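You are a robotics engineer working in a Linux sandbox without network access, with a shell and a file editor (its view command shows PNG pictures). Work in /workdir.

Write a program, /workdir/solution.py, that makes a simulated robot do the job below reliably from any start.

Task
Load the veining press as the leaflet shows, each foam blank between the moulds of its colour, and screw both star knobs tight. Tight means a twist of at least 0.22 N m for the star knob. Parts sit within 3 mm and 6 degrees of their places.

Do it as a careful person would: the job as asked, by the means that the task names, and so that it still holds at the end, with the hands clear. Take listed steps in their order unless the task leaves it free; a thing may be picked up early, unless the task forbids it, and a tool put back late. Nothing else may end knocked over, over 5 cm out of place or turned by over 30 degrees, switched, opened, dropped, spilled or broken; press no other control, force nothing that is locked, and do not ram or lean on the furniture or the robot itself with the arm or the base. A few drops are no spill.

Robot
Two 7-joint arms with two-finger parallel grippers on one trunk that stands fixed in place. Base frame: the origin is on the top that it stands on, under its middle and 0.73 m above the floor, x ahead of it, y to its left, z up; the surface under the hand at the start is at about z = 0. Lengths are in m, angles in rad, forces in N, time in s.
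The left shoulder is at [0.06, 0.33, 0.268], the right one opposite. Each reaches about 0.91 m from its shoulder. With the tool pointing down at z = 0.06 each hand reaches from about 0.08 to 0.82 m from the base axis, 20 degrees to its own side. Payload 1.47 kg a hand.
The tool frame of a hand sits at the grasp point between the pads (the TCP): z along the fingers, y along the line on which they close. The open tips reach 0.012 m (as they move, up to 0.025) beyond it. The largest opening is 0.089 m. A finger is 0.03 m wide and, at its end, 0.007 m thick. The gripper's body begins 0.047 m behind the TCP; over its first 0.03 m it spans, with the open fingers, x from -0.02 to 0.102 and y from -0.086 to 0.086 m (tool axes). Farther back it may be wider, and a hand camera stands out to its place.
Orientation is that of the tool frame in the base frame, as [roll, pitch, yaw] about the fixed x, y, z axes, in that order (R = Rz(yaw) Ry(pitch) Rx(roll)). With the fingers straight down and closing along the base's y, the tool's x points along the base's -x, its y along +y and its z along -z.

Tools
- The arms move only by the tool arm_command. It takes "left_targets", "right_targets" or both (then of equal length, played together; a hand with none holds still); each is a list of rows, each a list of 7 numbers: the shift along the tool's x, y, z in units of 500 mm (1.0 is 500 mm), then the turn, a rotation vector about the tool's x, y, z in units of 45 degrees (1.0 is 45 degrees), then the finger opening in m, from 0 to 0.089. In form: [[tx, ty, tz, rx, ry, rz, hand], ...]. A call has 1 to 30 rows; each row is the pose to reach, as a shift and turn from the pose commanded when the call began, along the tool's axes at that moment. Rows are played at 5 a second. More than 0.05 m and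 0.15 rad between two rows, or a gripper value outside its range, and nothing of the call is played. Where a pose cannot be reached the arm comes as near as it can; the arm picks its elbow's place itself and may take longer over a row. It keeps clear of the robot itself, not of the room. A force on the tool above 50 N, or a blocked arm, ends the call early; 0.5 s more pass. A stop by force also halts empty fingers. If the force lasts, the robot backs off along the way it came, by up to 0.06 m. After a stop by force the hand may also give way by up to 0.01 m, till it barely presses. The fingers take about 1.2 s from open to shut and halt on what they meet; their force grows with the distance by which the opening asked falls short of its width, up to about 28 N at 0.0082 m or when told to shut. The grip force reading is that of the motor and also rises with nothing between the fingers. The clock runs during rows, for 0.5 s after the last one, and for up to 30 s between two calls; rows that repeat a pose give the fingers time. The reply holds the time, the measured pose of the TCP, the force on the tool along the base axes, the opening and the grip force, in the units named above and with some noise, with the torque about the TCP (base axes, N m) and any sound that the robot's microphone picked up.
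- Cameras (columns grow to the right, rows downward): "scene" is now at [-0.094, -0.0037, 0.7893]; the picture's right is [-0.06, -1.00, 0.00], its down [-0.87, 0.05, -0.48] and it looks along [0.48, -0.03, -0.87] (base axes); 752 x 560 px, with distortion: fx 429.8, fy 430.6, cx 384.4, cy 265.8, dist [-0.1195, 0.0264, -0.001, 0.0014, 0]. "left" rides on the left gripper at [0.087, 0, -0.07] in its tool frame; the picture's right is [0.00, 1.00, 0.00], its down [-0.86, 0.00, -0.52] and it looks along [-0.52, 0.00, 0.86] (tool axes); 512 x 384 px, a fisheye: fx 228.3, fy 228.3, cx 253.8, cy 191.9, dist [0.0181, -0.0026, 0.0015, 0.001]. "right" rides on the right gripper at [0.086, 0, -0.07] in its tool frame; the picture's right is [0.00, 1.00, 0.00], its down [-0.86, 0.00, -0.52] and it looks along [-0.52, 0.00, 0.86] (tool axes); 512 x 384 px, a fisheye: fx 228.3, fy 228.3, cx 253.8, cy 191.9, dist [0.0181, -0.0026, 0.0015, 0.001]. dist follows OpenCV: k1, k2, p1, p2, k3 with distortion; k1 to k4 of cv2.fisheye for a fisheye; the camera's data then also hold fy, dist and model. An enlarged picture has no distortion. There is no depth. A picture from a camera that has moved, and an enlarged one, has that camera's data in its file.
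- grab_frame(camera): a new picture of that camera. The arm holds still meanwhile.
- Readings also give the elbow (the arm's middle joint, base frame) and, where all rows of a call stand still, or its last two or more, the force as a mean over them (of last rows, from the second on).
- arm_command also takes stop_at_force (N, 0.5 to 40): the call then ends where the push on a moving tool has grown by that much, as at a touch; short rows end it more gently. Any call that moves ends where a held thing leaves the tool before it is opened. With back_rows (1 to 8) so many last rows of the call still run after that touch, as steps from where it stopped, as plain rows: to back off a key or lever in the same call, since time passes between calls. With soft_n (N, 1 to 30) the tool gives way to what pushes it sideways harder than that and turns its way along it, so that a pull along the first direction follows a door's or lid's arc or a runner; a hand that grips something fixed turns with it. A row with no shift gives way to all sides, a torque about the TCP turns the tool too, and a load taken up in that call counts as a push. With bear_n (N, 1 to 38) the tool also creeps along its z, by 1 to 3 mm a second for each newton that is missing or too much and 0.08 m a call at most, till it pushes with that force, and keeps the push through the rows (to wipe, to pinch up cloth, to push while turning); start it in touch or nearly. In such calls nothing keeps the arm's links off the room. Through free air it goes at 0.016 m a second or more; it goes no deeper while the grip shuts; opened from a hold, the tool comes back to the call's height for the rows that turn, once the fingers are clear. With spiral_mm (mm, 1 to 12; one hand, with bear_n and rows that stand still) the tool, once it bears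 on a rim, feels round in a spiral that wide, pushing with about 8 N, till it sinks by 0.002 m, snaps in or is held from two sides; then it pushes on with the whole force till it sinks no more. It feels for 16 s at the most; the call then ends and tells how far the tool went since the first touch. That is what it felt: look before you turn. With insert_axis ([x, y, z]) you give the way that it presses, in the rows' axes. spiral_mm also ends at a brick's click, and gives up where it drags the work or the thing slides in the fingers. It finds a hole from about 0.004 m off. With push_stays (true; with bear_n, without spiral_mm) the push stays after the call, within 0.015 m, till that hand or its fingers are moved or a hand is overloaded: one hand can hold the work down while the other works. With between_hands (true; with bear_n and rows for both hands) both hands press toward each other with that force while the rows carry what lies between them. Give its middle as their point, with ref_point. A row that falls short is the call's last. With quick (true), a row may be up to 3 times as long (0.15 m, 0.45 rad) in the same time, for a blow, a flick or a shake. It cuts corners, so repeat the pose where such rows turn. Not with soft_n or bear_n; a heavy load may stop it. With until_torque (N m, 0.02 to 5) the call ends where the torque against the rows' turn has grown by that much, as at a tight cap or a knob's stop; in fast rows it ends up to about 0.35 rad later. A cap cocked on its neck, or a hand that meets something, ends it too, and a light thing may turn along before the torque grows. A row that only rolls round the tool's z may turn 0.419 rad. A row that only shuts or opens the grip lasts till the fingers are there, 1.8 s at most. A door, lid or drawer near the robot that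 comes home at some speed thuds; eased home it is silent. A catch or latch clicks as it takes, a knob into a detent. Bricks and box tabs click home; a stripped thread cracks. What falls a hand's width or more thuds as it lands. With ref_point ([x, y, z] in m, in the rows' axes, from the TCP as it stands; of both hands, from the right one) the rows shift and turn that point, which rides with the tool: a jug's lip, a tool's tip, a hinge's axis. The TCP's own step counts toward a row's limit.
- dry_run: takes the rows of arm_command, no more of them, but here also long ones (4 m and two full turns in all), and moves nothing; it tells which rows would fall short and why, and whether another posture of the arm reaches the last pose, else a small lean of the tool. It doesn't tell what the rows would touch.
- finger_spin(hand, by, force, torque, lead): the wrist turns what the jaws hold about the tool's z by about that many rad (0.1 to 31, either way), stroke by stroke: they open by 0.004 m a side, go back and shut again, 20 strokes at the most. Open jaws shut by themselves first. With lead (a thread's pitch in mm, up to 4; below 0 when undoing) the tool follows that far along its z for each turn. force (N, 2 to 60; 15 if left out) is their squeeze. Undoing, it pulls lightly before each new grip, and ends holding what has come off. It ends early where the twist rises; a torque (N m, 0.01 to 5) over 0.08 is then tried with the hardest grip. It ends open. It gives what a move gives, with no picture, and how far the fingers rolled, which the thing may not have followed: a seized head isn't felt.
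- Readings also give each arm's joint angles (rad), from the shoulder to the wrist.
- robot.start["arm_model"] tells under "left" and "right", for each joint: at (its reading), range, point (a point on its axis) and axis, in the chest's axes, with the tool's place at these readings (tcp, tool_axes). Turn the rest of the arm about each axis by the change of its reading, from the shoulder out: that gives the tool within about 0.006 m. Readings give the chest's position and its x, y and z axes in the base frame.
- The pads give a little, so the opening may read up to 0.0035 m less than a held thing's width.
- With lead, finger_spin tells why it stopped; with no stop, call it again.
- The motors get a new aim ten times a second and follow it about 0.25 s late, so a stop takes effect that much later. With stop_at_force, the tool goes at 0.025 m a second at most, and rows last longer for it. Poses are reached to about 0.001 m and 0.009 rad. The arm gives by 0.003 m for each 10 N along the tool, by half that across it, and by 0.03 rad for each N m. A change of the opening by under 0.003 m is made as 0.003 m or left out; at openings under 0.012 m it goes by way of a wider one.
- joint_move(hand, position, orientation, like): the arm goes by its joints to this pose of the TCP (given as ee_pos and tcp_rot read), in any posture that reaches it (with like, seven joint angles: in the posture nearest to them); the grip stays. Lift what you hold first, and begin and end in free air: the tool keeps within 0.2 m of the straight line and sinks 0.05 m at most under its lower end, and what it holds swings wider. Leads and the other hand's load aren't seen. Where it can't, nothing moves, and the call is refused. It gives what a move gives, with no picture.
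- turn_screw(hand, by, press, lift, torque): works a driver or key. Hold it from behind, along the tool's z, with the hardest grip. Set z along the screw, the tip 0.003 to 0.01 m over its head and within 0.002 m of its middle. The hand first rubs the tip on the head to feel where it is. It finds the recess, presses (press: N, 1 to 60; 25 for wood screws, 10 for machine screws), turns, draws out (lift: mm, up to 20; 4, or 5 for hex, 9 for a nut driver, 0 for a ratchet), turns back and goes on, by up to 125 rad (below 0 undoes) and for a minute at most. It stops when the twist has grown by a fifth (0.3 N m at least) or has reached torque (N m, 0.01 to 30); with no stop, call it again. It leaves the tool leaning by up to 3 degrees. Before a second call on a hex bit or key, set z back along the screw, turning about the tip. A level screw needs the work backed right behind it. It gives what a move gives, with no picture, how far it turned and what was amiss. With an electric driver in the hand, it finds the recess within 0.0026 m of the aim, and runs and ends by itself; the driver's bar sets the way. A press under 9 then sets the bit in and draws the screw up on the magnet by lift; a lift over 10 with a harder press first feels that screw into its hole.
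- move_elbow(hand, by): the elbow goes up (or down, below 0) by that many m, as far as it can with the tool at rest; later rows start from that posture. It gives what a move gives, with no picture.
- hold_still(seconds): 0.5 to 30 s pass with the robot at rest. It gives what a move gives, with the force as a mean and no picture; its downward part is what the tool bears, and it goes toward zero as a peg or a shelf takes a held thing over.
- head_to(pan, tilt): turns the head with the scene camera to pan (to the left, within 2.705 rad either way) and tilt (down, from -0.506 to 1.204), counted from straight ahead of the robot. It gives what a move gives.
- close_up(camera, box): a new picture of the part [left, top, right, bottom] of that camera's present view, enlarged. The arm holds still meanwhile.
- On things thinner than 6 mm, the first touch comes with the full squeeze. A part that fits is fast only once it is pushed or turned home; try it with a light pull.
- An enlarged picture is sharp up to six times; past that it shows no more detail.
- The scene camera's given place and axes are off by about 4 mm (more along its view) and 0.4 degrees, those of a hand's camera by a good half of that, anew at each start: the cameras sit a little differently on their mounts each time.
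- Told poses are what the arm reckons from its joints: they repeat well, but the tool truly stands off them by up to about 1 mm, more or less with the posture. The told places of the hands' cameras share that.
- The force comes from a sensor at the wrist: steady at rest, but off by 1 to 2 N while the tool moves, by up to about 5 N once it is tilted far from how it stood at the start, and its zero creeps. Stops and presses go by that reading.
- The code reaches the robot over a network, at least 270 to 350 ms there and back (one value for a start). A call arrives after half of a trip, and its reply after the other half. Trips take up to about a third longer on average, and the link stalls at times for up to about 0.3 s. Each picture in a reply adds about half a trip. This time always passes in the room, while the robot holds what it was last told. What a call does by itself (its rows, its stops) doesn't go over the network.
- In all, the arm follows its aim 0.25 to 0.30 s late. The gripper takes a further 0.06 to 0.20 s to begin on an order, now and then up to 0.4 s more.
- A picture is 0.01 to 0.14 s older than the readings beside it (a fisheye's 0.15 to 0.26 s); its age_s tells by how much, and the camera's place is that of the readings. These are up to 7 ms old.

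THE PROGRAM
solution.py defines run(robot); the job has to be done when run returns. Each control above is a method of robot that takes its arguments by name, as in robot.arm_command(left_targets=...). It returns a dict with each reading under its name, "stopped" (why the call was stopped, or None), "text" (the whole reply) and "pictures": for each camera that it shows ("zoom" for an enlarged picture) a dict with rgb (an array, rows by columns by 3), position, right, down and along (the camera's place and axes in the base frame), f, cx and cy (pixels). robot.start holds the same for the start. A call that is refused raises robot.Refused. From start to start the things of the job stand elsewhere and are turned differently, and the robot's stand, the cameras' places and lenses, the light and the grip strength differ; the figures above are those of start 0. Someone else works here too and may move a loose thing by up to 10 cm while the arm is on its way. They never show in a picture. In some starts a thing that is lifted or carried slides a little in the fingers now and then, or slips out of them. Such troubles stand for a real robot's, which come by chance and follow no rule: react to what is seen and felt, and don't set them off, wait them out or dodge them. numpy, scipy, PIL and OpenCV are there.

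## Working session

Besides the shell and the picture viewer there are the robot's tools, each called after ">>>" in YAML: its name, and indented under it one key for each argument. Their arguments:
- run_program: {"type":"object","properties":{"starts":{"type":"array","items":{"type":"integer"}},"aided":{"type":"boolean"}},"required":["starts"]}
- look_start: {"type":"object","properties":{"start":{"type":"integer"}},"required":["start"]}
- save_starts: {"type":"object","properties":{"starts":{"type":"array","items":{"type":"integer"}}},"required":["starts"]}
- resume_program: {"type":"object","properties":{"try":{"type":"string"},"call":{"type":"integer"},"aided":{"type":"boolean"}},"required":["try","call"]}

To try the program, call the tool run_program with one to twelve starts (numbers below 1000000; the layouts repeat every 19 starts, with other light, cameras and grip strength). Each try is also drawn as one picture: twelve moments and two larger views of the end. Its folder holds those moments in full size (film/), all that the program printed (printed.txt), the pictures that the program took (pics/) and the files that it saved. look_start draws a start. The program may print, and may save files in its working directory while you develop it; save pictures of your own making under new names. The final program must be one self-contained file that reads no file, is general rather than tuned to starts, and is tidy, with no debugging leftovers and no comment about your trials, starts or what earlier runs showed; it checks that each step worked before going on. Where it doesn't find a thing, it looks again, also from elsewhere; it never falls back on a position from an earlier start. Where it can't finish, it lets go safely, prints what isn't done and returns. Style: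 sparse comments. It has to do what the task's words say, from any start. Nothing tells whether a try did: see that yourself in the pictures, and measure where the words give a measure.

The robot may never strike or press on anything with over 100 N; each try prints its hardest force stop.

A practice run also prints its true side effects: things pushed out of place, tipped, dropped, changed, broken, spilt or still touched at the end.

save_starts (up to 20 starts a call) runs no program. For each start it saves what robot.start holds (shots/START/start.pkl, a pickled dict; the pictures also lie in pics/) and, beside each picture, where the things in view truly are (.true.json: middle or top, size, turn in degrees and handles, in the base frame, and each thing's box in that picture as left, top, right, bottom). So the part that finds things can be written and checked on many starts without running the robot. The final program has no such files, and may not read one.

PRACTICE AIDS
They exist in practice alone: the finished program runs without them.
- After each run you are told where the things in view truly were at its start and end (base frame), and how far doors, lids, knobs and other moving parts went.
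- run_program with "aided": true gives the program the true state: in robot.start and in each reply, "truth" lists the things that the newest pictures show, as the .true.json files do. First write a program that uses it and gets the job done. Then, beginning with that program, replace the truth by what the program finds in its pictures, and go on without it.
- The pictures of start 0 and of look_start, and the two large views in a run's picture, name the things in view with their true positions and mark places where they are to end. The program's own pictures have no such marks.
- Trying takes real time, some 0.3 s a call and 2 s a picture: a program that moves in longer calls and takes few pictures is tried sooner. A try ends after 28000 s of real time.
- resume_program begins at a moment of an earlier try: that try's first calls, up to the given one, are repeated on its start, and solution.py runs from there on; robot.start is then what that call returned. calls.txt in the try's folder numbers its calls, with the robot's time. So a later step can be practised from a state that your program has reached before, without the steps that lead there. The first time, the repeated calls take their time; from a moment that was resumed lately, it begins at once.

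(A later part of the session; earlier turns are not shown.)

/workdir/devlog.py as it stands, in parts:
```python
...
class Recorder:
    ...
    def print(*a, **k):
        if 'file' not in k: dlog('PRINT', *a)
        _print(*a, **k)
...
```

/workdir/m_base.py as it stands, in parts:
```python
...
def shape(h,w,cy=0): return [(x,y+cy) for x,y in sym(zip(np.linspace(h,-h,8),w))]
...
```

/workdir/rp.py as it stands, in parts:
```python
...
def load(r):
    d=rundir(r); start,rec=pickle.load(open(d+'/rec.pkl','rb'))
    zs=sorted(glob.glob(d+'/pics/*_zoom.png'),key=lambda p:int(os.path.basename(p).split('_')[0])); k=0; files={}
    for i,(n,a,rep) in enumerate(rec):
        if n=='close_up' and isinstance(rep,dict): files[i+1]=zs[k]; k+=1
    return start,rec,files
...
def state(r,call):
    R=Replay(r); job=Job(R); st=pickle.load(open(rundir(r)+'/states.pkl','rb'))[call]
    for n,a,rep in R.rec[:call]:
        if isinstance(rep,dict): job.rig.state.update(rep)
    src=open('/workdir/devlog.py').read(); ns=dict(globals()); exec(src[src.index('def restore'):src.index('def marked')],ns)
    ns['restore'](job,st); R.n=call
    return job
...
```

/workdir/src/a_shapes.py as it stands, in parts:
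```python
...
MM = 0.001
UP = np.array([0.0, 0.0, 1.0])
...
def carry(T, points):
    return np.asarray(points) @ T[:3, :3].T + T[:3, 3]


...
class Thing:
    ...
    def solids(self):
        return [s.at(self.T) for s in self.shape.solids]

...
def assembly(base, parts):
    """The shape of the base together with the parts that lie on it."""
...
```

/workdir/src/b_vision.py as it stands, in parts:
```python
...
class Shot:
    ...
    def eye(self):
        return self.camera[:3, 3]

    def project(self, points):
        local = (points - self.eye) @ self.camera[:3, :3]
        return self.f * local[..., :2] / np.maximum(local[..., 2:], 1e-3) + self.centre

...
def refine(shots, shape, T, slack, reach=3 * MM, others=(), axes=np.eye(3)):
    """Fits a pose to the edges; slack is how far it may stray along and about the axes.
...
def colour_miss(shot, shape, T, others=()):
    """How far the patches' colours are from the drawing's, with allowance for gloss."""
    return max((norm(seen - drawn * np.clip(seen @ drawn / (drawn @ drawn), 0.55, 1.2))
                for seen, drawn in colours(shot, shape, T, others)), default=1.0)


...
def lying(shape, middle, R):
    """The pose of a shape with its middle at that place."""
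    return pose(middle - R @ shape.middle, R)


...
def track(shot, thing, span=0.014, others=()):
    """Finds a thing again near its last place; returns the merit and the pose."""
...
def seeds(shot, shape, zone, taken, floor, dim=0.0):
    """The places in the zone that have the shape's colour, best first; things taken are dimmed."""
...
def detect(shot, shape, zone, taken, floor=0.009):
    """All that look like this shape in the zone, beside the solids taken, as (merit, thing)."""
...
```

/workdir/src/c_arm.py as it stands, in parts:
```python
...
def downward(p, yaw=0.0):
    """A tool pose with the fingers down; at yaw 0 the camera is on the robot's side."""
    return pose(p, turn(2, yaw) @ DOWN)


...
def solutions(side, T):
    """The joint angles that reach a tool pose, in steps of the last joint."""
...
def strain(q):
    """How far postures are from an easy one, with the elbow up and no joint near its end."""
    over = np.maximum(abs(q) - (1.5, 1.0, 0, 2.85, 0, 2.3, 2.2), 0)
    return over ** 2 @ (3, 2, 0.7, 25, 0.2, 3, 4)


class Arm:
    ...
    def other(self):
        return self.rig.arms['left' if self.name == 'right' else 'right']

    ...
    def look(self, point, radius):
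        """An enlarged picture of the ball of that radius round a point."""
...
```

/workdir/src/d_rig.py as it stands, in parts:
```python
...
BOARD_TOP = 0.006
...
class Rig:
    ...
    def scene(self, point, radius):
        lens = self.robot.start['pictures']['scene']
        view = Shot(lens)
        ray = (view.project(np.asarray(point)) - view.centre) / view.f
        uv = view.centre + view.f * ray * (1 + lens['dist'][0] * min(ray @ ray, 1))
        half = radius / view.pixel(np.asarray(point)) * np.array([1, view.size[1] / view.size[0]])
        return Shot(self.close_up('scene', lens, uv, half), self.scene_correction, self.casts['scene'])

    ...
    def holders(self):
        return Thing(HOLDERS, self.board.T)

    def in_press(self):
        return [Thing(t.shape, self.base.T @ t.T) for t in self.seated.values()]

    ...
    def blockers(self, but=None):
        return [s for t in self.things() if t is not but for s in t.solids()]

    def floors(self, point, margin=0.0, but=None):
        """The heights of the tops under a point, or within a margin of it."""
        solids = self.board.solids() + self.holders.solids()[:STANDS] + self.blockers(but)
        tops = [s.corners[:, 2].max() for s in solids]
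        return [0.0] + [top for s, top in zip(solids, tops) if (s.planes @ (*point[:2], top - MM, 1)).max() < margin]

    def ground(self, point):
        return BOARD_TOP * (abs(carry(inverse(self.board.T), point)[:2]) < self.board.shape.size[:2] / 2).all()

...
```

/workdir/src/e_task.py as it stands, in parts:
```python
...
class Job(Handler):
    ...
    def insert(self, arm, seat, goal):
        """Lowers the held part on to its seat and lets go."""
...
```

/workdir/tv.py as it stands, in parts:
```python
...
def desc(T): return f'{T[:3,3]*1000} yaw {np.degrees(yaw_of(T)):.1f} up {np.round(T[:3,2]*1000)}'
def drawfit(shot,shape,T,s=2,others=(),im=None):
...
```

```bash
cd /workdir && cat > lg.sh <<'E'
#!/bin/bash
# lg.sh RUN [from-call to-call [width]]: short log, or the full one in a range of calls (Q=1 keeps joints)
f=/workdir/runs/${1%%_*}_start${1##*_}/dev.txt
if [ -z "$2" ]; then grep 'PRINT\|SHIFT\|TIGHT\|REFUSED' $f | sed 's/  */ /g' | uniq -f2 | cut -c1-130
else awk -v a=$2 -v b=$3 '$1>=a && $1<=b' $f | grep -v ' miss ' | sed 's/stop_at_force/saf/; s/  */ /g; s/stopped in row//' | { [ -z "$Q" ] && sed 's/q \[[^]]*\] //' || cat; } | uniq -f2 | cut -c1-${4:-150}; fi
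E
Q=1 ./lg.sh 012_5 28 42 190; Q=1 ./lg.sh 012_2 28 42 190 | grep -v gather | head -24; python - <<'E'
import pickle,numpy as np
np.set_printoptions(precision=2,suppress=True)
for s in (5,2,4):
  st,rec=pickle.load(open(f'/workdir/runs/012_start{s}/rec.pkl','rb'))
  for i,(n,k,r) in enumerate(rec):
    if isinstance(r,str): print(s,i+1,np.array(k['position']),np.array(k['orientation']),np.array(k['like'])); break
E
```

```text
 28 68.6 calib left [ 1.24 0.14 0.4 -0.65 -1.73 5.48 -0.14 1.33 -6.3 ] med [0.18 0.46] [284.05 49.08 6. ] r[ 0. 0. -5.73]
 29 71.3 . joint l [232.7 418.4 219.7] q [-0.07 -1.13 -0.3 2.82 -0.27 1.44 -2.26] F [0.2, -0.3, -0.3] Mz 0.0 w 0.089 0.1 
 30 71.3 gather missing ['sleeve']
 31 75.3 . joint l [403. 418.3 219.8] q [-0.03 -0.39 -0.21 2.44 -0.09 1.08 -2.27] F [0.1, -0.2, 0.0] Mz 0.0 w 0.089 0.0 
 32 75.3 gather missing ['sleeve']
 33 78.8 . joint l [232.4 188. 219.5] q [ 0.7 -0.93 -0.01 2.78 -0.01 1.29 -1.39] F [0.3, -0.3, -0.1] Mz -0.01 w 0.089 0.1 
 34 78.8 gather missing ['sleeve']
 35 82.2 . joint l [403.6 188.3 219.9] q [ 0.41 -0.32 -0.02 2.39 -0.01 1.07 -1.7 ] F [0.0, -0.3, -0.5] Mz 0.0 w 0.089 0.0 
 36 82.2 gather missing ['sleeve']
 37 85.8 . joint l [370. 467.6 300.3] q [-0.42 -0.47 0.01 2.28 0. 1.33 -0.12] F [0.5, -0.1, 0.0] Mz 0.0 w 0.089 0.1 
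 38 89.2 . joint r [ 233.4 -281.7 219.6] q [ 0.11 -1.16 0.12 2.85 0.11 1.44 2.24] F [0.0, 0.2, 0.5] Mz 0.01 w 0.089 0.0 
 39 89.2 gather missing []
 39 89.2 thing board [325.07 47.12 0.01] r[0. 0. 1.5]
 39 89.2 thing base [284.05 49.08 6. ] r[ 0. 0. -5.73]
 39 89.2 thing lower petal mould [339.73 403.98 6.01] r[-0. 0. -2.38]
 39 89.2 thing upper leaf mould [240.02 319.75 6.01] r[-0. 0. -1.11]
 39 89.2 thing upper petal mould [355.93 321.29 6.01] r[ -0. -0. -2377.77]
 39 89.2 thing bar [418.67 11.7 17.09] r[ 2.25 -7.72 -147.59]
 39 89.2 thing knob [ 240.26 -292.93 6.01] r[-0. -0. 2.25]
 39 89.2 thing knob [ 340.74 -293. 6.01] r[-0. -0. -2.74]
 39 89.2 thing washer [ 340.32 -207.1 14.01] r[ -0. -0. 111.36]
 39 89.2 thing washer [ 239.89 -206.99 14.01] r[ -0. -0. -140.39]
 39 89.2 thing leaf blank [240.1 239.75 16.01] r[ -0. 0. -14.25]
 39 89.2 thing petal blank [340.27 239.62 16.01] r[ -0. 0. -18.9]
 39 89.2 thing sleeve [198.11 -37.82 6.01] r[ -0. 0. -62.61]
 39 89.2 thing lower leaf mould [238.87 406.53 3.77] r[127.01 15.67 -6.29]
 39 89.2 thing sleeve [ 388.33 -261.23 6.01] r[-0. -0. 99.97]
 39 89.2 casts {'scene': array([-0.01, 0.02]), 'left': array([-0.03, 0.04]), 'right': array([-0.04, 0.02])} scene [0.39 7.88 0. ]
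 39 89.2 MARK fill lower leaf mould
 40 94.9 . joint r [ 370.2 -372.4 300. ] q [-0.1 -0.57 -0.02 2.35 -0.01 1.36 0.18] F [-0.1, 0.7, 0.1] Mz 0.0 w 0.089 0.0 
 41 98.8 . joint l [239.3 402.4 126.6] q [ 1.26 -0.83 -1.02 2.78 2.26 -1.16 -0.64] F [0.0, -0.6, 0.1] Mz 0.0 w 0.089 0.1 
 42 100.2 . arm_c l 1 [239.3 402.3 126.7] q [ 1.26 -0.83 -1.02 2.78 2.26 -1.16 -0.64] F [0.2, -0.6, -0.1] Mz 0.0 w 0.072 0.1 
 28 68.2 calib left [-0.6 0. 4.6 -0.63 -0.97 -1.6 2.6 0.24 0.66] med [0.18 0.48] [284.12 -51.34 6. ] r[0. 0. 1.01]
 29 71.9 . joint l [369.2 369. 300.5] q [-0.12 -0.58 -0.01 2.35 -0. 1.36 0.18] F [-0.2, 0.2, -0.2] Mz 0.01 w 0.0888 0.0 
 30 74.8 . joint r [ 197.9 -442.6 219.7] q [-0.69 -1.16 0.01 2.86 0.01 1.44 -1.74] F [0.0, 0.1, -0.3] Mz 0.01 w 0.0888 0.0 
 31 74.8 thing board [326.16 -51.44 0.02] r[ 0. 0. -0.22]
 31 74.8 thing base [284.12 -51.34 6. ] r[0. 0. 1.01]
 31 74.8 thing lower leaf mould [246.87 318.56 6.03] r[ 0. -0. -243.42]
 31 74.8 thing lower petal mould [350.7 313.79 6.03] r[ 0. -0. -727.56]
 31 74.8 thing upper leaf mould [239.88 219.39 6.03] r[ 0. -0. 2.87]
 31 74.8 thing upper petal mould [340.63 219.55 6.03] r[ 0. -0. 0.97]
 31 74.8 thing bar [ 413.41 -230.51 13.9 ] r[ 34.82 -10.81 -246.99]
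 31 74.8 thing knob [ 239.56 -392.49 6.02] r[-0. -0. -1.8]
 31 74.8 thing knob [ 333.25 -399.88 6.02] r[ -0. -0. 342.92]
 31 74.8 thing washer [ 239.37 -306.99 14.02] r[ -0. -0. 154.87]
 31 74.8 thing washer [ 340.34 -307.48 14.02] r[ -0. -0. 162.15]
 31 74.8 thing leaf blank [239.93 139.2 16.02] r[-0. 0. -7.4]
 31 74.8 thing petal blank [340.82 139.44 16.02] r[ -0. -0. -11.75]
 31 74.8 thing sleeve [ 184.66 -341.15 6.02] r[-0. -0. 22.14]
 31 74.8 thing sleeve [ 210.48 -466.88 -0. ] r[-0. 0. 99.65]
 31 74.8 casts {'scene': array([-0.07, 0.04]), 'left': array([-0.03, 0.05]), 'right': array([-0.01, 0.02])} scene [-4.05 -3.11 0. ]
 31 74.8 MARK fill lower leaf mould
 31 74.8 PRINT placing the lower leaf mould: there is no clear way
 31 74.8 MARK regroup 
 31 74.8 MARK fill lower leaf mould
 31 74.8 PRINT placing the lower leaf mould: there is no clear way
5 49 [0.28 0.09 0.14] [-3.14 -0.01  1.56] [ 0.7  -0.34  0.13  2.65  0.06  0.84  2.35]
2 41 [ 0.28 -0.01  0.14] [3.14 0.   1.58] [ 1.36 -0.08 -0.36  2.4  -0.04  0.82  2.6 ]
4 48 [0.28 0.14 0.14] [-3.14 -0.   -1.57] [ 0.72 -0.49 -0.02  2.77 -0.01  0.86 -0.85]
```

```bash
cd /workdir && cat > /tmp/a.py <<'E'
import sys; sys.path.insert(0,'/workdir')
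from rp import *
job=state('012_2',31); rig=job.rig
print([j['range'] for j in rig.robot.start['arm_model']['left']['joints']] if 'joints' in rig.robot.start['arm_model']['left'] else rig.robot.start['arm_model']['left'])
arm=rig.arms['left']
for p in [(.246,.319,.035),(.246,.319,.135),(.239,.405,.035),(.239,.405,.135),(.21,.33,.035),(.21,.33,.135),(.185,.341,.045),(.185,.341,.135)]:
  for yaw in (0,1.57,3.14,-1.57):
    T=downward(p,yaw); q=solutions(-1,T); out=''
    for br in (q[:,5]>0.15,q[:,5]<0):
        qq=q[br]
        if len(qq):
            room=arm.room(qq,arm.other.parked); c=np.where(room>0.012,strain(qq)+40*np.maximum(.035-room,0),np.inf); i=c.argmin()
            if not np.isfinite(c[i]): i=room.argmax()
            out+=f' | {c[i]:.1f} room {room[i]*1000:.0f} {qq[i]}'
    print(p,yaw,out)
E
python /tmp/a.py
```

```text
{'at': [0.41678, 0.10507, 0.25796, 1.67482, -0.0267, 1.36572, -2.46196], 'range': [[-3.05433, 3.05433], [-2.02458, 2.05949], [-3.05433, 3.05433], [-0.05236, 3.15905], [-3.05433, 3.05433], [-1.65806, 3.10669], [-3.05433, 3.05433]], 'point': [[0.06, 0.33, 0.0], [0.06, 0.33, 0.0], [0.0881, 0.3176, 0.2914], [0.1289, 0.2849, 0.2861], [0.4034, 0.0661, 0.292], [0.4034, 0.0661, 0.292], [0.4625, 0.0183, 0.195]], 'axis': [[0.0, 0.0, -1.0], [0.4048, 0.9144, 0.0], [-0.0959, 0.0425, -0.9945], [0.6234, 0.7815, -0.0268], [-0.7619, 0.6147, 0.2041], [0.6278, 0.7783, -0.0006], [0.0007, 0.0002, 1.0]], 'slides': [False, False, False, False, False, False, False], 'tcp': [0.4624, 0.0183, 0.0452], 'tool_axes': [[-1.0, -0.0009, 0.0007], [-0.0009, 1.0, -0.0002], [-0.0007, -0.0002, -1.0]]}
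(0.246, 0.319, 0.035) 0  | inf room 10 [ 1.63  0.21 -1.75  2.76 -2.67 -0.47 -0.55]
(0.246, 0.319, 0.035) 1.57  | 2.6 room 25 [-1.66 -0.71  1.37  2.88 -2.04 -0.79  0.27]
(0.246, 0.319, 0.035) 3.14  | 2.4 room 56 [ 1.76 -0.62 -1.36  2.87  2.1  -0.72 -1.8 ]
(0.246, 0.319, 0.035) -1.57  | 2.4 room 41 [ 1.76 -0.62 -1.36  2.87  2.1  -0.73 -0.23]
(0.246, 0.319, 0.135) 0  | inf room 10 [-0.44 -1.2   0.56  3.05  0.54  1.28  2.75] | inf room 10 [ 1.29 -0.62 -0.87  2.7   2.57 -0.95  0.87]
(0.246, 0.319, 0.135) 1.57  | 1.3 room 41 [ 0.21 -1.09 -0.18  3.07 -0.17  1.16 -1.38] | 1.9 room 41 [ 0.94 -0.43 -0.67  2.66  2.79 -0.86  2.12]
(0.246, 0.319, 0.135) 3.14  | 1.3 room 48 [ 0.22 -1.09 -0.18  3.07 -0.18  1.16  0.2 ] | 1.8 room 56 [ 1.55 -0.88 -0.98  2.75  2.36 -1.13 -1.95]
(0.246, 0.319, 0.135) -1.57  | 1.3 room 41 [ 0.22 -1.09 -0.19  3.07 -0.18  1.16  1.77] | 1.8 room 41 [ 1.55 -0.88 -0.98  2.75  2.35 -1.14 -0.38]
(0.239, 0.405, 0.035) 0  | 2.4 room 29 [ 1.38 -0.94 -1.43  2.88  1.89 -1.    1.07]
(0.239, 0.405, 0.035) 1.57  | 2.4 room 54 [ 1.31 -0.49 -1.4   2.81  2.23 -0.63  2.3 ]
(0.239, 0.405, 0.035) 3.14  | 2.2 room 68 [ 1.38 -0.93 -1.43  2.88  1.89 -0.99 -2.08]
(0.239, 0.405, 0.035) -1.57  | 2.2 room 54 [ 1.38 -0.93 -1.43  2.88  1.89 -0.99 -0.5 ]
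(0.239, 0.405, 0.135) 0  | 1.4 room 29 [-0.85 -1.12  0.5   3.03  0.48  1.21  2.35] | 2.0 room 29 [ 1.25 -1.06 -1.05  2.75  2.23 -1.28  0.9 ]
(0.239, 0.405, 0.135) 1.57  | 1.1 room 54 [-0.4  -1.02  0.01  3.06  0.01  1.11 -1.98] | 1.8 room 54 [ 1.06 -0.8  -0.99  2.71  2.39 -1.08  2.23]
(0.239, 0.405, 0.135) 3.14  | 1.1 room 59 [-0.4  -1.02  0.    3.06  0.    1.11 -0.4 ] | 1.8 room 68 [ 1.26 -1.09 -1.05  2.76  2.22 -1.3  -2.23]
(0.239, 0.405, 0.135) -1.57  | 1.1 room 54 [-0.4  -1.02 -0.    3.06 -0.    1.11  1.17] | 1.8 room 54 [ 1.24 -1.06 -1.04  2.75  2.24 -1.28 -0.68]
(0.21, 0.33, 0.035) 0  | inf room -27 [ 1.62 -0.76 -1.22  3.01  2.04 -0.81  1.45]
(0.21, 0.33, 0.035) 1.57  | inf room 5 [ 1.37  1.38 -1.72  3.07 -1.73 -1.39 -0.12]
(0.21, 0.33, 0.035) 3.14  | 2.7 room 20 [ 1.33 -0.35 -1.03  2.92  2.48 -0.5  -2.23]
(0.21, 0.33, 0.035) -1.57  | inf room 5 [ 0.99 -0.2  -0.82  2.87  2.79 -0.43 -1.07]
(0.21, 0.33, 0.135) 0  | inf room -27 [-1.08 -0.7   0.69  2.81 -2.63 -0.97 -0.83]
(0.21, 0.33, 0.135) 1.57  | inf room 5 [ 0.98 -0.64 -0.64  2.8   2.68 -0.94  2.3 ]
(0.21, 0.33, 0.135) 3.14  | 2.3 room 20 [ 1.46 -1.01 -0.85  2.87  2.39 -1.2  -1.9 ]
(0.21, 0.33, 0.135) -1.57  | inf room 5 [ 1.44 -0.99 -0.85  2.86  2.4  -1.18 -0.35]
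(0.185, 0.341, 0.045) 0  | inf room -50 [-1.36 -0.55  0.88  3.02 -2.39 -0.63 -1.2 ]
(0.185, 0.341, 0.045) 1.57  | inf room -19 [ 1.37 -0.74 -1.01  3.07  2.2  -0.78  2.85]
(0.185, 0.341, 0.045) 3.14  | inf room -4 [ 0.87 -0.37 -0.69  2.97  2.66 -0.52 -2.5 ]
(0.185, 0.341, 0.045) -1.57  | inf room -19 [ 1.29 -0.64 -0.95  3.05  2.28 -0.7  -0.4 ]
(0.185, 0.341, 0.135) 0  | inf room -50 [ 1.02 -0.83 -0.63  2.89  2.62 -1.04  0.85]
(0.185, 0.341, 0.135) 1.57  | inf room -19 [ 0.98 -0.8  -0.61  2.88  2.64 -1.02  2.37]
(0.185, 0.341, 0.135) 3.14  | inf room -4 [ 0.91 -0.77 -0.58  2.88  2.67 -1.   -2.4 ]
(0.185, 0.341, 0.135) -1.57  | inf room -19 [ 1.41 -1.13 -0.77  2.95  2.42 -1.28 -0.3 ]
```

```bash
cd /workdir && ./lg.sh 012_6; ./lg.sh 012_6 262 290 170; cat t4.py | head -40
```

```text
 135 228.8 PRINT placing the upper leaf mould: the fingers missed the upper leaf mould
 140 235.0 PRINT placing the upper leaf mould: the upper leaf mould is not where it was
 187 304.2 PRINT placing the sleeve: there is no clear way
 270 442.2 PRINT placing the washer: the fingers missed the washer
 274 446.1 PRINT placing the washer: the washer is not where it was
 280 452.4 SHIFT washer False
 288 469.0 PRINT placing the washer: there is no clear way
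 288 469.0 PRINT Gave up placing the washer
 289 475.7 PRINT Not done: placing the washer, placing the knob, placing the knob, tightening a knob, tightening a knob
 262 426.1 base [333.9 100.75 5.19] r[ 0. 0. -3.11]
 262 426.1 SEAT washer [-1.8 1.24 2.68] r[ 7.03 34.96 3.58]
 262 426.1 MARK fill washer
 263 429.9 . joint r [ 287.9 -153.8 136.7] F [0.1, 0.1, -0.1] Mz 0.0 w 0.0307 0.1 
 264 431.1 . arm_c r 1 [ 288. -153.5 136.7] F [0.0, -0.1, -0.1] Mz 0.0 w 0.0377 0.0 
 265 431.1 gather missing []
 266 431.1 inspect washer True [ 287.73 -153.28 17.01] r[ 3.09 5.9 -78.36]
 267 433.3 . arm_c r 1 [ 287.7 -153.1 121.2] F [0.1, -0.1, -0.2] Mz 0.0 w 0.0377 0.1 
 268 437.9 . arm_c r 8 {'saf': 5} [ 287.6 -152.6 42.7] F [-0.1, -0.2, 0.2] Mz 0.01 w 0.0377 0.0 
 269 440.5 . arm_c r 1 [ 287.1 -153.7 43.4] F [-1.2, -1.4, 0.9] Mz -0.01 w 0.0115 0.9  1 (right hand): the held thing left the tool; the commanded pose is now the measure
 270 442.2 . arm_c r 1 [ 287.2 -153.6 43.6] F [0.0, -0.3, -0.5] Mz -0.01 w 0.0377 0.0 
 270 442.2 PRINT placing the washer: the fingers missed the washer
 270 442.2 MARK regroup 
 271 444.2 . arm_c r 6 [ 287.5 -153.8 136.6] F [0.0, -0.2, -0.3] Mz -0.01 w 0.0377 0.1 
 271 444.2 MARK fill washer
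 272 446.1 . joint r [ 287.6 -153.5 136.1] F [0.1, -0.3, 0.1] Mz 0.01 w 0.0377 0.1 
 273 446.1 gather missing []
 274 446.1 scrutinize washer 0.0 False
 274 446.1 gather (['washer'],) missing ['washer']
 274 446.1 inspect washer False [ 287.73 -153.28 17.01] r[ 3.09 5.9 -78.36]
 274 446.1 PRINT placing the washer: the washer is not where it was
 274 446.1 MARK regroup 
 274 446.1 MARK fill washer
 275 448.5 . joint r [ 299.5 -174.1 180.4] F [0.0, 0.0, -0.1] Mz 0.0 w 0.0377 0.1 
 276 448.5 gather (['washer'],) missing ['washer']
 276 448.5 scrutinize washer 0.79 [ 287.05 -158.02 11.43] r[ 765.35 -447.3 -4.91]
 277 452.4 . joint r [ 369.9 -318.5 300. ] F [0.0, -0.2, -0.2] Mz 0.0 w 0.0377 0.0 
 280 452.4 gather (['washer'],) missing ['washer']
 280 452.4 scrutinize washer 0.0 False
 280 452.4 scrutinize washer 0.67 [328.88 192.92 69.7 ] r[ 102.75 -781.22 74.92]
 280 452.4 scrutinize washer 0.0 False
 280 452.4 scrutinize washer 0.82 [ 285.39 -158.2 12.3 ] r[ 770.16 -438.22 5.85]
 280 452.4 MARK fill washer
 280 452.4 SHIFT washer False
 281 456.9 . joint r [ 288.5 -239.7 136. ] F [0.2, -0.3, 0.3] Mz 0.0 w 0.0377 0.0 
 282 458.1 . arm_c r 1 [ 288.6 -239.7 136.2] F [0.1, -0.2, 0.1] Mz 0.0 w 0.0488 0.1 
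 283 458.1 gather missing []
 284 458.1 inspect knob True [ 288.97 -239. 6.01] r[ 0. -0. -1.72]
 285 460.4 . arm_c r 1 [ 288.8 -238.6 119.4] F [0.1, -0.3, -0.1] Mz 0.0 w 0.0488 0.1 
 286 465.1 . arm_c r 8 {'saf': 5} [ 289. -238.5 37.8] F [0.2, -0.4, 0.1] Mz 0.01 w 0.0488 0.0 
 287 466.8 . arm_c r 1 [ 289.1 -238.5 37.9] F [0.2, -0.1, 0.3] Mz 0.01 w 0.0337 27.9 
 288 469.0 . arm_c r 7 [ 289.4 -238.3 144.3] F [0.0, -0.3, -0.5] Mz 0.01 w 0.0337 27.3 
 288 469.0 picked knob right cost 0.94 lean 0.0 open 0.0485 hold [-0.19 0.49 31.89] r[-3141.18 -7.42 -3.14]
 288 469.0 PRINT placing the washer: there is no clear way
 288 469.0 MARK regroup 
 288 469.0 PRINT placing the washer: there is no clear way
 288 469.0 MARK regroup 
 288 469.0 PRINT placing the washer: there is no clear way
 288 469.0 MARK regroup 
 288 469.0 PRINT placing the washer: there is no clear way
 288 469.0 MARK regroup 
 288 469.0 PRINT placing the washer: there is no clear way
 288 469.0 MARK regroup 
 288 469.0 PRINT placing the washer: there is no clear way
 288 469.0 MARK regroup 
 288 469.0 PRINT placing the washer: there is no clear way
 288 469.0 MARK regroup 
 288 469.0 PRINT placing the washer: there is no clear way
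 288 469.0 MARK regroup 
 288 469.0 PRINT placing the washer: there is no clear way
 288 469.0 PRINT Gave up placing the washer
 288 469.0 MARK regroup 
 289 475.7 . joint r [ 369.8 -318.5 300.7] F [0.2, -0.1, -0.5] Mz 0.0 w 0.0337 28.3 
 289 475.7 PRINT Not done: placing the washer, placing the knob, placing the knob, tightening a knob, tightening a knob
from tv import *
import pickle
class Ref(Exception): pass
class Fake:
    Refused=Ref
    def __init__(s,i): s.start=pickle.load(open(f'shots/{i}/start.pkl','rb'))
    def joint_move(s,hand,position,like,orientation):
        return {hand+'_ee_pos':position,hand+'_tcp_rot':orientation,hand+'_joint angles':like,'stopped':None}
def truth(rig,i):
    for t in json.load(open(f'shots/{i}/pics/000_scene.true.json'))['things']:
        n={'stop sleeve':'sleeve','thick washer':'washer','press bar':'bar','star knob':'knob','press base':'base','press project board':'board'}.get(t['name'],t['name'])
        if n not in SHAPES: continue
        th=Thing(SHAPES[n],pose((*t['centre'][:2],t['centre'][2]-t['size'][2]/2 if n!='board' else 0),turn(2,math.radians(t['yaw']+90))))
        if n=='base': rig.base=th
        elif n=='board': rig.board=th
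        else: rig.loose.append(th)
if __name__=='__main__':
  for i in map(int,sys.argv[1:]):
    job=Job(Fake(i)); rig=job.rig; t0=time.time(); out=[]
    for a in rig.arms.values(): rig.park(a)
    truth(rig,i)
    for a in rig.arms.values(): rig.park(a)
    for step in [job.seats]:
        for seat in step:
            goals=variants(seat.shape,rig.base.T@job.seat_pose(seat))
            goals=[shifted(G,(.01 if 'blank' in seat.name else .002)*UP) for G in goals]
            ps=[p for p in [job.plan(t,goals,rig.arms.values(),.55) for t in rig.loose if t.shape is seat.shape] if p]
            rig.seated[seat]=Thing(seat.shape,seat.T)
            if not ps:
                out.append(seat.name+' NONE'); continue
            p=min(ps,key=lambda p:p.cost); rig.loose.remove(p.thing)
            out.append(f'{p.arm.name[0]}{p.cost:.1f}'+'*'*(lean(p.thing.T@p.grasp.T)>.1))
    print(i,' '.join(out),round(time.time()-t0))
```

```bash
cd /workdir && ./lg.sh 012_0 198 226 150; python rp.py 012_0 208-222
```

```text
 198 328.3 . arm_c l 1 [334.3 -95.3 151.1] F [-0.3, -0.1, 0.1] Mz 0.01 w 0.018 27.9 
 199 331.9 . arm_c l 11 {'saf': 4} [334.8 -95.5 118. ] F [-0.2, -0.1, 0.1] Mz 0.02 w 0.018 27.8 
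 200 336.0 . arm_c l 8 {'saf': 5} [334.7 -95.5 56.9] F [-0.4, 0.0, 1.7] Mz 0.0 w 0.018 27.6 
 201 338.0 . arm_c l 1 [334.5 -95.1 56.5] F [-0.1, -0.1, 0.2] Mz 0.0 w 0.0248 0.0 
 202 340.1 . arm_c l 6 [334.6 -95.7 137. ] F [-0.1, 0.1, 0.2] Mz 0.0 w 0.0248 0.0 
 204 340.1 base [332.65 -1.19 5.86] r[ 0. 0. -1.14]
 204 340.1 SEAT sleeve [ 0.35 -0.21 -0. ] r[ -0.66 4.31 -15.23]
 204 340.1 MARK fill bar
 205 344.5 . joint l [370.5 418.8 300. ] F [-0.1, -0.1, 0.3] Mz 0.01 w 0.0248 0.0 
 206 348.0 . joint r [482.1 -87. 125.4] F [0.5, -0.2, 0.1] Mz 0.0 w 0.0889 0.1 
 207 349.4 . arm_c r 1 [482.2 -87.2 125.5] F [0.5, -0.3, 0.1] Mz 0.0 w 0.0659 0.0 
 208 349.4 gather missing []
 208 349.4 inspect bar True [483.49 -85.23 16.4 ] r[ 77.16 -1.85 -15.67]
 209 351.1 . arm_c r 1 [483.2 -88.7 118. ] F [0.5, -0.2, 0.2] Mz 0.0 w 0.0659 0.1 
 210 355.7 . arm_c r 8 {'saf': 5} [483.2 -87.9 41.4] F [0.3, -0.3, 0.2] Mz 0.0 w 0.0659 0.0 
 211 357.3 . arm_c r 1 [483. -88.2 41.2] F [0.1, -0.3, 0.2] Mz 0.01 w 0.0518 27.8 
 212 359.6 . arm_c r 7 [482.2 -88.3 145.7] F [0.4, -0.1, -0.8] Mz 0.0 w 0.0518 27.8 
 212 359.6 picked bar right cost 0.82 lean 0.08 open 0.066 hold [-0.98 -0.4 24.96] r[ 2218.05 -2221.53 -2.62]
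 213 363.6 . joint r [272.8 -0.1 137.1] F [0.5, -0.1, -1.2] Mz -0.01 w 0.0518 28.0 
 215 363.6 hold 0.91 [ -1.58 -0.02 -29.97] r[ 0.77 3.71 -1573.19]
 216 363.6 PRINT placing the bar: the press base is not where it was
 216 363.6 MARK regroup 
 217 366.4 . arm_c r 1 [273. -0.2 142.1] F [0.5, -0.2, -1.2] Mz 0.0 w 0.0518 28.6 
 218 369.1 . joint r [ 469.9 -263.7 142.3] F [0.2, -0.1, -0.2] Mz 0.0 w 0.04 0.2 stopped (right hand): the held thing left the tool; the commanded pos
 218 369.1 PRINT placing the bar: the bar slipped out
 218 369.1 MARK regroup 
 219 371.8 . joint r [ 369.4 -420.5 299.9] F [0.0, -0.3, -0.2] Mz -0.01 w 0.04 0.1 
 222 371.8 PRINT placing the bar: the press base is not in sight
 222 371.8 MARK regroup 
 225 371.8 PRINT placing the bar: the press base is not in sight
 225 371.8 MARK regroup 
```

View /tmp/o.png

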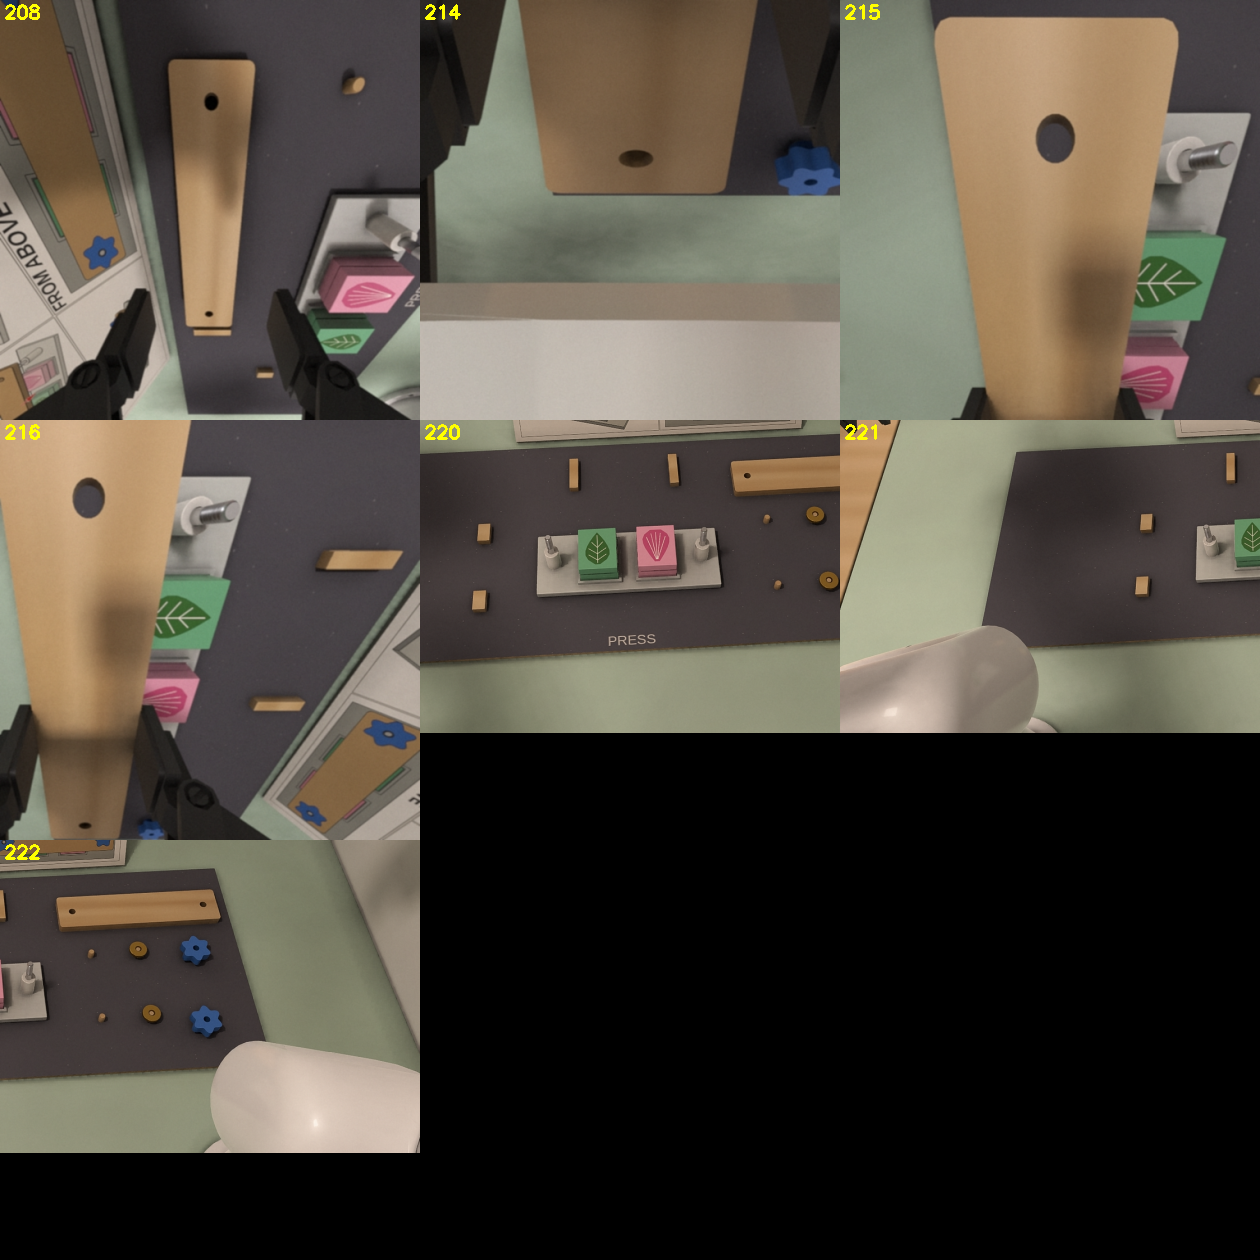

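```bash
cd /workdir && cat >> rp.py <<'E'
def at(r,mark,call):
    """job with the state of a mark, its readings brought up to a call, the replay set to go on from there"""
    job=state(r,mark); R=job.rig.robot
    for n,a,rep in R.rec[mark:call]:
        if isinstance(rep,dict): job.rig.state.update(rep)
    R.n=call
    for a in job.rig.arms.values(): a.aim=a.tool
    return job
E
python - <<'E'
import re
s=open('/workdir/rp.py').read()
i=s.index("if __name__"); j=s.index("def at(")
open('/workdir/rp.py','w').write(s[:i]+s[j:]+s[i:j])
E
cat > /tmp/a.py <<'E'
import sys; sys.path.insert(0,'/workdir')
from rp import *
job=at('012_0',216,215); rig=job.rig; arm=rig.arms['right']
shot=arm.look(rig.base.middle-.02*UP,.135); shot.blockers+=Thing(arm.held.shape, arm.tool @ arm.held.T).solids()
others=[s for t in rig.in_press() for s in t.solids()]
T,f,s=refine([shot],rig.base.shape,rig.base.T,[0.004, 0.004, 0.001, 0.002, 0.002, 0.04],3*MM,others); print(desc(T),f,s)
im=drawfit(shot,rig.base.shape,T,1,others)
press=assembly(rig.base.shape,rig.seated.values())
T,f,s=refine([shot],press,rig.base.T,[0.004, 0.004, 0.001, 0.002, 0.002, 0.04],3*MM); print(desc(T),f,s)
im2=drawfit(shot,press,T,1)
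job=at('012_0',218,219); rig=job.rig
sh=rig.scene(carry(rig.board.T, (-0.055, 0, 0)), 0.27)
print([(m,desc(t.T)) for m,t in detect(sh,press,rig.zone,rig.holders.solids()[-1:],BOARD_TOP)], list(itertools.islice(seeds(sh,press,rig.zone,[],BOARD_TOP),3)))
T,f,s=refine([sh],press,rig.base.T,[0.01, 0.01, 0.002, 0.03, 0.03, 0.2],6*MM); print(desc(T),f,s,colour_miss(sh,press,T))
im3=drawfit(sh,press,T,2)[300:812,400:1150]
cv2.imwrite('/tmp/o.png',np.hstack([im,im2,im3]))
E
python /tmp/a.py
```

```text
[334.76  -1.07   6.04] yaw 0.8 up [  -0.   -0. 1000.] 0.47310361083785857 0.17107501933488012
[335.53  -1.1    3.52] yaw 0.8 up [  -0.   -0. 1000.] 0.5267423202240027 0.4308202154101077
[] [array([0.32, 0.06, 0.01]), array([ 0.17, -0.04,  0.01]), array([ 0.16, -0.09,  0.01])]
[332.78  -0.74   5.99] yaw 0.3 up [   2.    1. 1000.] 0.8259066048054176 1.0 0.01126607305564944
```

View /tmp/o.png

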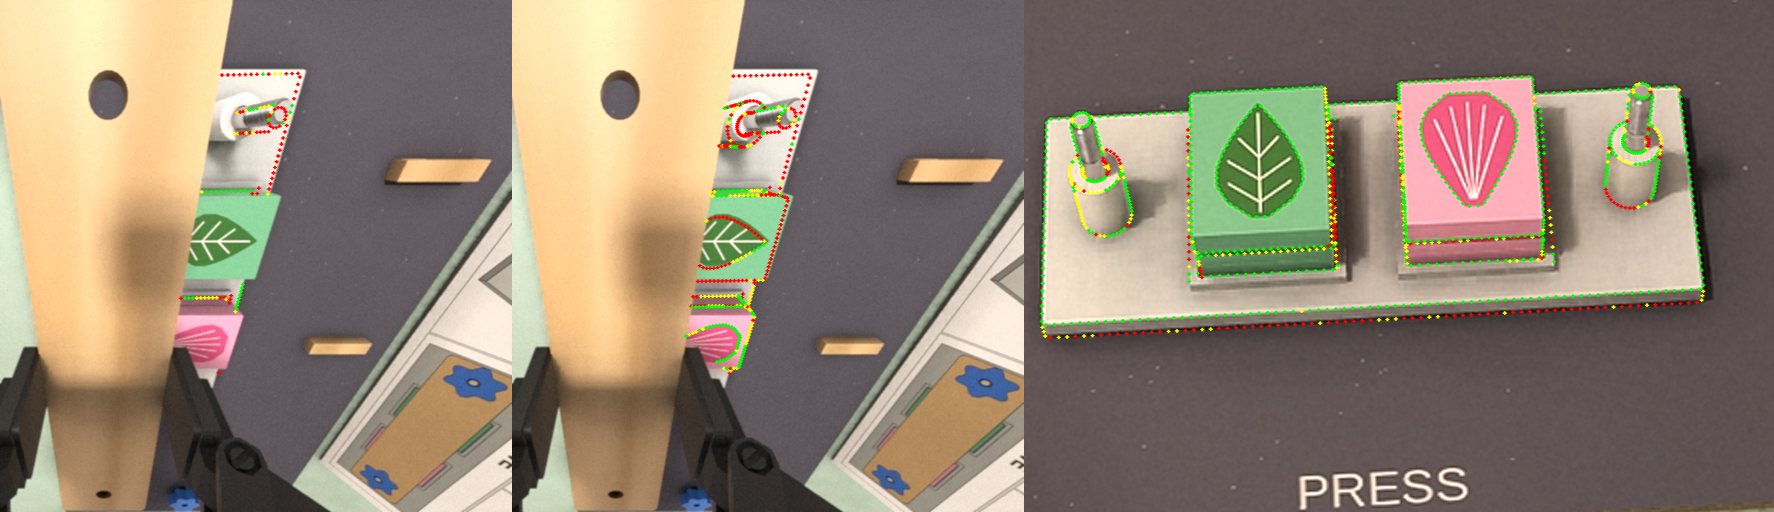

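```bash
cd /workdir && cat > /tmp/a.py <<'E'
import sys; sys.path.insert(0,'/workdir')
from rp import *
job=at('012_6',262,264); rig=job.rig; arm=rig.arms['right']
w=[t for t in rig.loose if t.shape.name=='washer'][0]; print(desc(w.T), desc(rig.board.T), desc(rig.base.T))
wide=arm.look(w.middle,.115); close=arm.look(w.middle,.026)
ims=[]
for sh in (wide,close):
  m,T=track(sh,w,0.008,rig.blockers(w)); print(m,desc(T)); t=Thing(w.shape,T); print(rig.floors(t.middle,.012,w))
  flat=lying(w.shape, sh.ground(sh.project(t.middle), .014+.0025), np.eye(3)); print(rig.floors(flat[:3,3],but=w))
  F,f,s=refine([sh],w.shape,flat,[0.003, 0.003, 1e-4, 1e-4, 1e-4, 0.05],1.5*MM); print(' flat',desc(F),f)
ims=[drawfit(close,w.shape,T,1),drawfit(close,w.shape,F,1)]
cv2.imwrite('/tmp/o.png',np.hstack(ims))
E
python /tmp/a.py; grep -h 'inspect washer' runs/012_*/dev.txt | sed 's/  */ /g' | cut -c1-90
```

```text
[ 287.81 -153.15   14.  ] yaw -4.3 up [  -0.    0. 1000.] [370.47 101.76  -0.01] yaw 0.2 up [   0.    0. 1000.] [333.9  100.75   5.19] yaw -0.2 up [   0.    0. 1000.]
0.997713062102015 [ 288.07 -153.68   15.81] yaw -4.2 up [ -19.   12. 1000.]
[0.0, np.float64(0.005992354792768981), np.float64(0.013992354792768981)]
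[0.0, np.float64(0.005992354792768981), np.float64(0.013992354792768981)]
 flat [ 288.7  -154.11   14.01] yaw -0.0 up [  -0.    0. 1000.] 0.9751106215643705
0.974928448428904 [ 287.72 -153.27   17.04] yaw -4.7 up [   6.   -4. 1000.]
[0.0, np.float64(0.005992354792768981), np.float64(0.013992354792768981)]
[0.0, np.float64(0.005992354792768981), np.float64(0.013992354792768981)]
 flat [ 289.1  -154.17   13.99] yaw -0.0 up [   0.   -0. 1000.] 0.9054236263112446
 254 453.8 inspect washer True [ 389.39 -154.35 13.99] r[ 0. 0. 53.14]
 273 484.8 inspect washer True [ 289.23 -154.06 13.99] r[ 0. 0. 108.77]
 247 401.7 inspect washer True [ 388.97 -153.68 13.98] r[ 0. -0. -59.74]
 266 431.1 inspect washer True [ 287.73 -153.28 17.01] r[ 3.09 5.9 -78.36]
 274 446.1 inspect washer False [ 287.73 -153.28 17.01] r[ 3.09 5.9 -78.36]
 231 390.6 inspect washer True [ 389.05 -302.8 16.22] r[-7.29 -5.59 -6.32]
 239 405.2 inspect washer True [ 389.55 -303.86 13.98] r[ 0. 0. -5.09]
 259 440.5 inspect washer True [ 287.33 -306.16 13.98] r[ 0. -0. 51.81]
```

View /tmp/o.png

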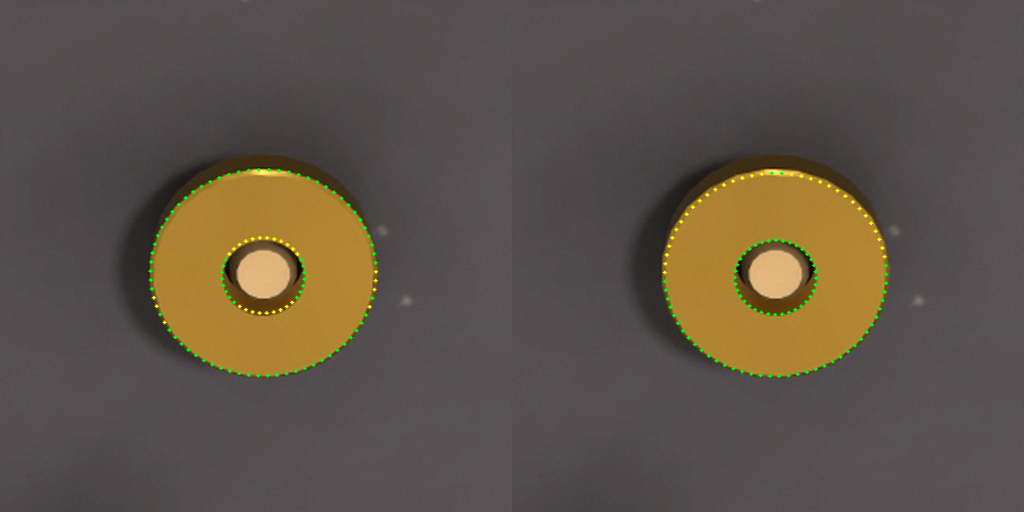

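```bash
cd /workdir && cat > stats.py <<'E'
import sys,glob,re
for f in sorted(glob.glob(f'runs/{sys.argv[1]}*/dev.txt')):
    out=[];cur=None
    for l in open(f):
        p=l.split()
        if len(p)<3: continue
        if p[2]=='picked':
            i=p.index('cost'); cur=[''.join(w[0] for w in p[3:i-1])+p[i-1][0].upper(),0,0,0]; out.append(cur)
        elif p[2]=='hold' and cur: cur[1]+=1
        elif p[2]=='MARK': cur=None
        elif cur and 'spiral' in l: cur[2]+=1
        if cur and ' F [' in l:
            F=[float(x) for x in l.split(' F [')[1].split(']')[0].split(',')]; cur[3]=max(cur[3],(F[0]**2+F[1]**2)**.5)
    print(f.split('/')[1],' '.join(f"{n}{h}{'s'*s}/{F:.0f}" for n,h,s,F in out))
E
python stats.py 012; python stats.py 009; grep -h -A4 'picked washer' runs/012_*/dev.txt | grep hold | sed 's/  */ /g' | cut -c1-120
```

```text
012_start0 llmL2/0 lpmL2/1 lbL2/0 pbL2/0 ulmL2/1 upmL2/0 sL1/1 sL1/0 bR1/1
012_start10 llmL2/0 lpmL2/1 lbR2/0 pbL2/0 ulmL2/1 upmL3s/1 sR1/1 sR1/1 bR1/0 wR1/1 wR2/0 kR1/0 kR2/1
012_start12 llmL0/0
012_start15 llmL3/1 lpmL2/0 lbR2/1 pbL2/0 ulmR2/1 upmL2/1 sR1/0
012_start2 llmL0/0
012_start4 llmL0/0
012_start5 llmL0/0
012_start6 llmL2/1 lpmL2/1 lbR2/0 pbL2/1 ulmL2/1 upmL2/1 sR1/0 sR1/0 bR1/0 wR1/0 kR0/0
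012_start8 llmL0/0
012_start9 llmL2/1 lpmL2/0 lbL2/0 pbL2/1 ulmR2/1 upmL2/1 sR1/0 sL1/1 bR1/0 wR1/1 wL1/1 kR1/1 kR1/1
009_start1 llmL2/1 lpmL1/1 lbL2/1 pbL2/1 ulmL2/1 upmL2/1 sL1/1 sL1/1 bL1/1 wR3s/1 wR3/0
009_start13 llmL2/1 lpmL2/1 lbL2/0 pbL2/1 ulmL2/1 upmL2/1 sL1/1 sR1/1 bR1/1 wR3s/1 wR3s/1
009_start3 llmL2/0 lpmL3/1 lbL2/0 pbL2/0 ulmL2/1 upmL2/1 sR2/1 sR1/1 bR1/1 wR3s/6 wR2/0
009_start7 llmL2/0 lpmL2/0 lbL2/0 pbL2/1 ulmL2/0 upmL2/1 sL3s/1 sR1/0 bR1/1 wR1/0 wR2/0 wL3/3
 258 464.9 picked washer right cost 1.2 lean 0.0 open 0.038 hold [ 1.2 0.75 26.01] r[-2214.4 -2227.87 -0.66]
 260 467.0 hold 0.99 [ 0.01 0.67 -26.43] r[ -0.6 0.39 1565.18]
 277 496.0 picked washer right cost 1.25 lean 0.0 open 0.038 hold [-0.3 -0.14 26.12] r[ -807.94 -3034.87 6.26]
 279 501.7 hold 1.0 [ 1.39 -0.25 -26.62] r[ 4.05 1.19 520.41]
 251 412.5 picked washer right cost 1.17 lean 0.0 open 0.038 hold [ 0.78 0.42 26.21] r[2222.22 2211.03 -6.17]
 253 414.8 hold 0.98 [ 1.97 0.23 -27.12] r[ 4.6 -7.42 1576.25]
 243 416.1 picked washer right cost 1.24 lean 0.0 open 0.038 hold [ 0.56 0.01 25.02] r[-1571.85 -2718.43 2.38]
 245 418.9 hold 0.98 [ 0.21 0.13 -25.3 ] r[ 1.64 1.65 1048.37]
 263 451.4 picked washer left cost 2.58 lean 0.0 open 0.038 hold [ 1.03 -0.3 25.92] r[3138. 3.43 -4.71]
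 265 455.1 hold 1.0 [ -3.35 0.57 -26.44] r[ 4.72 -5.76 3140.05]
```

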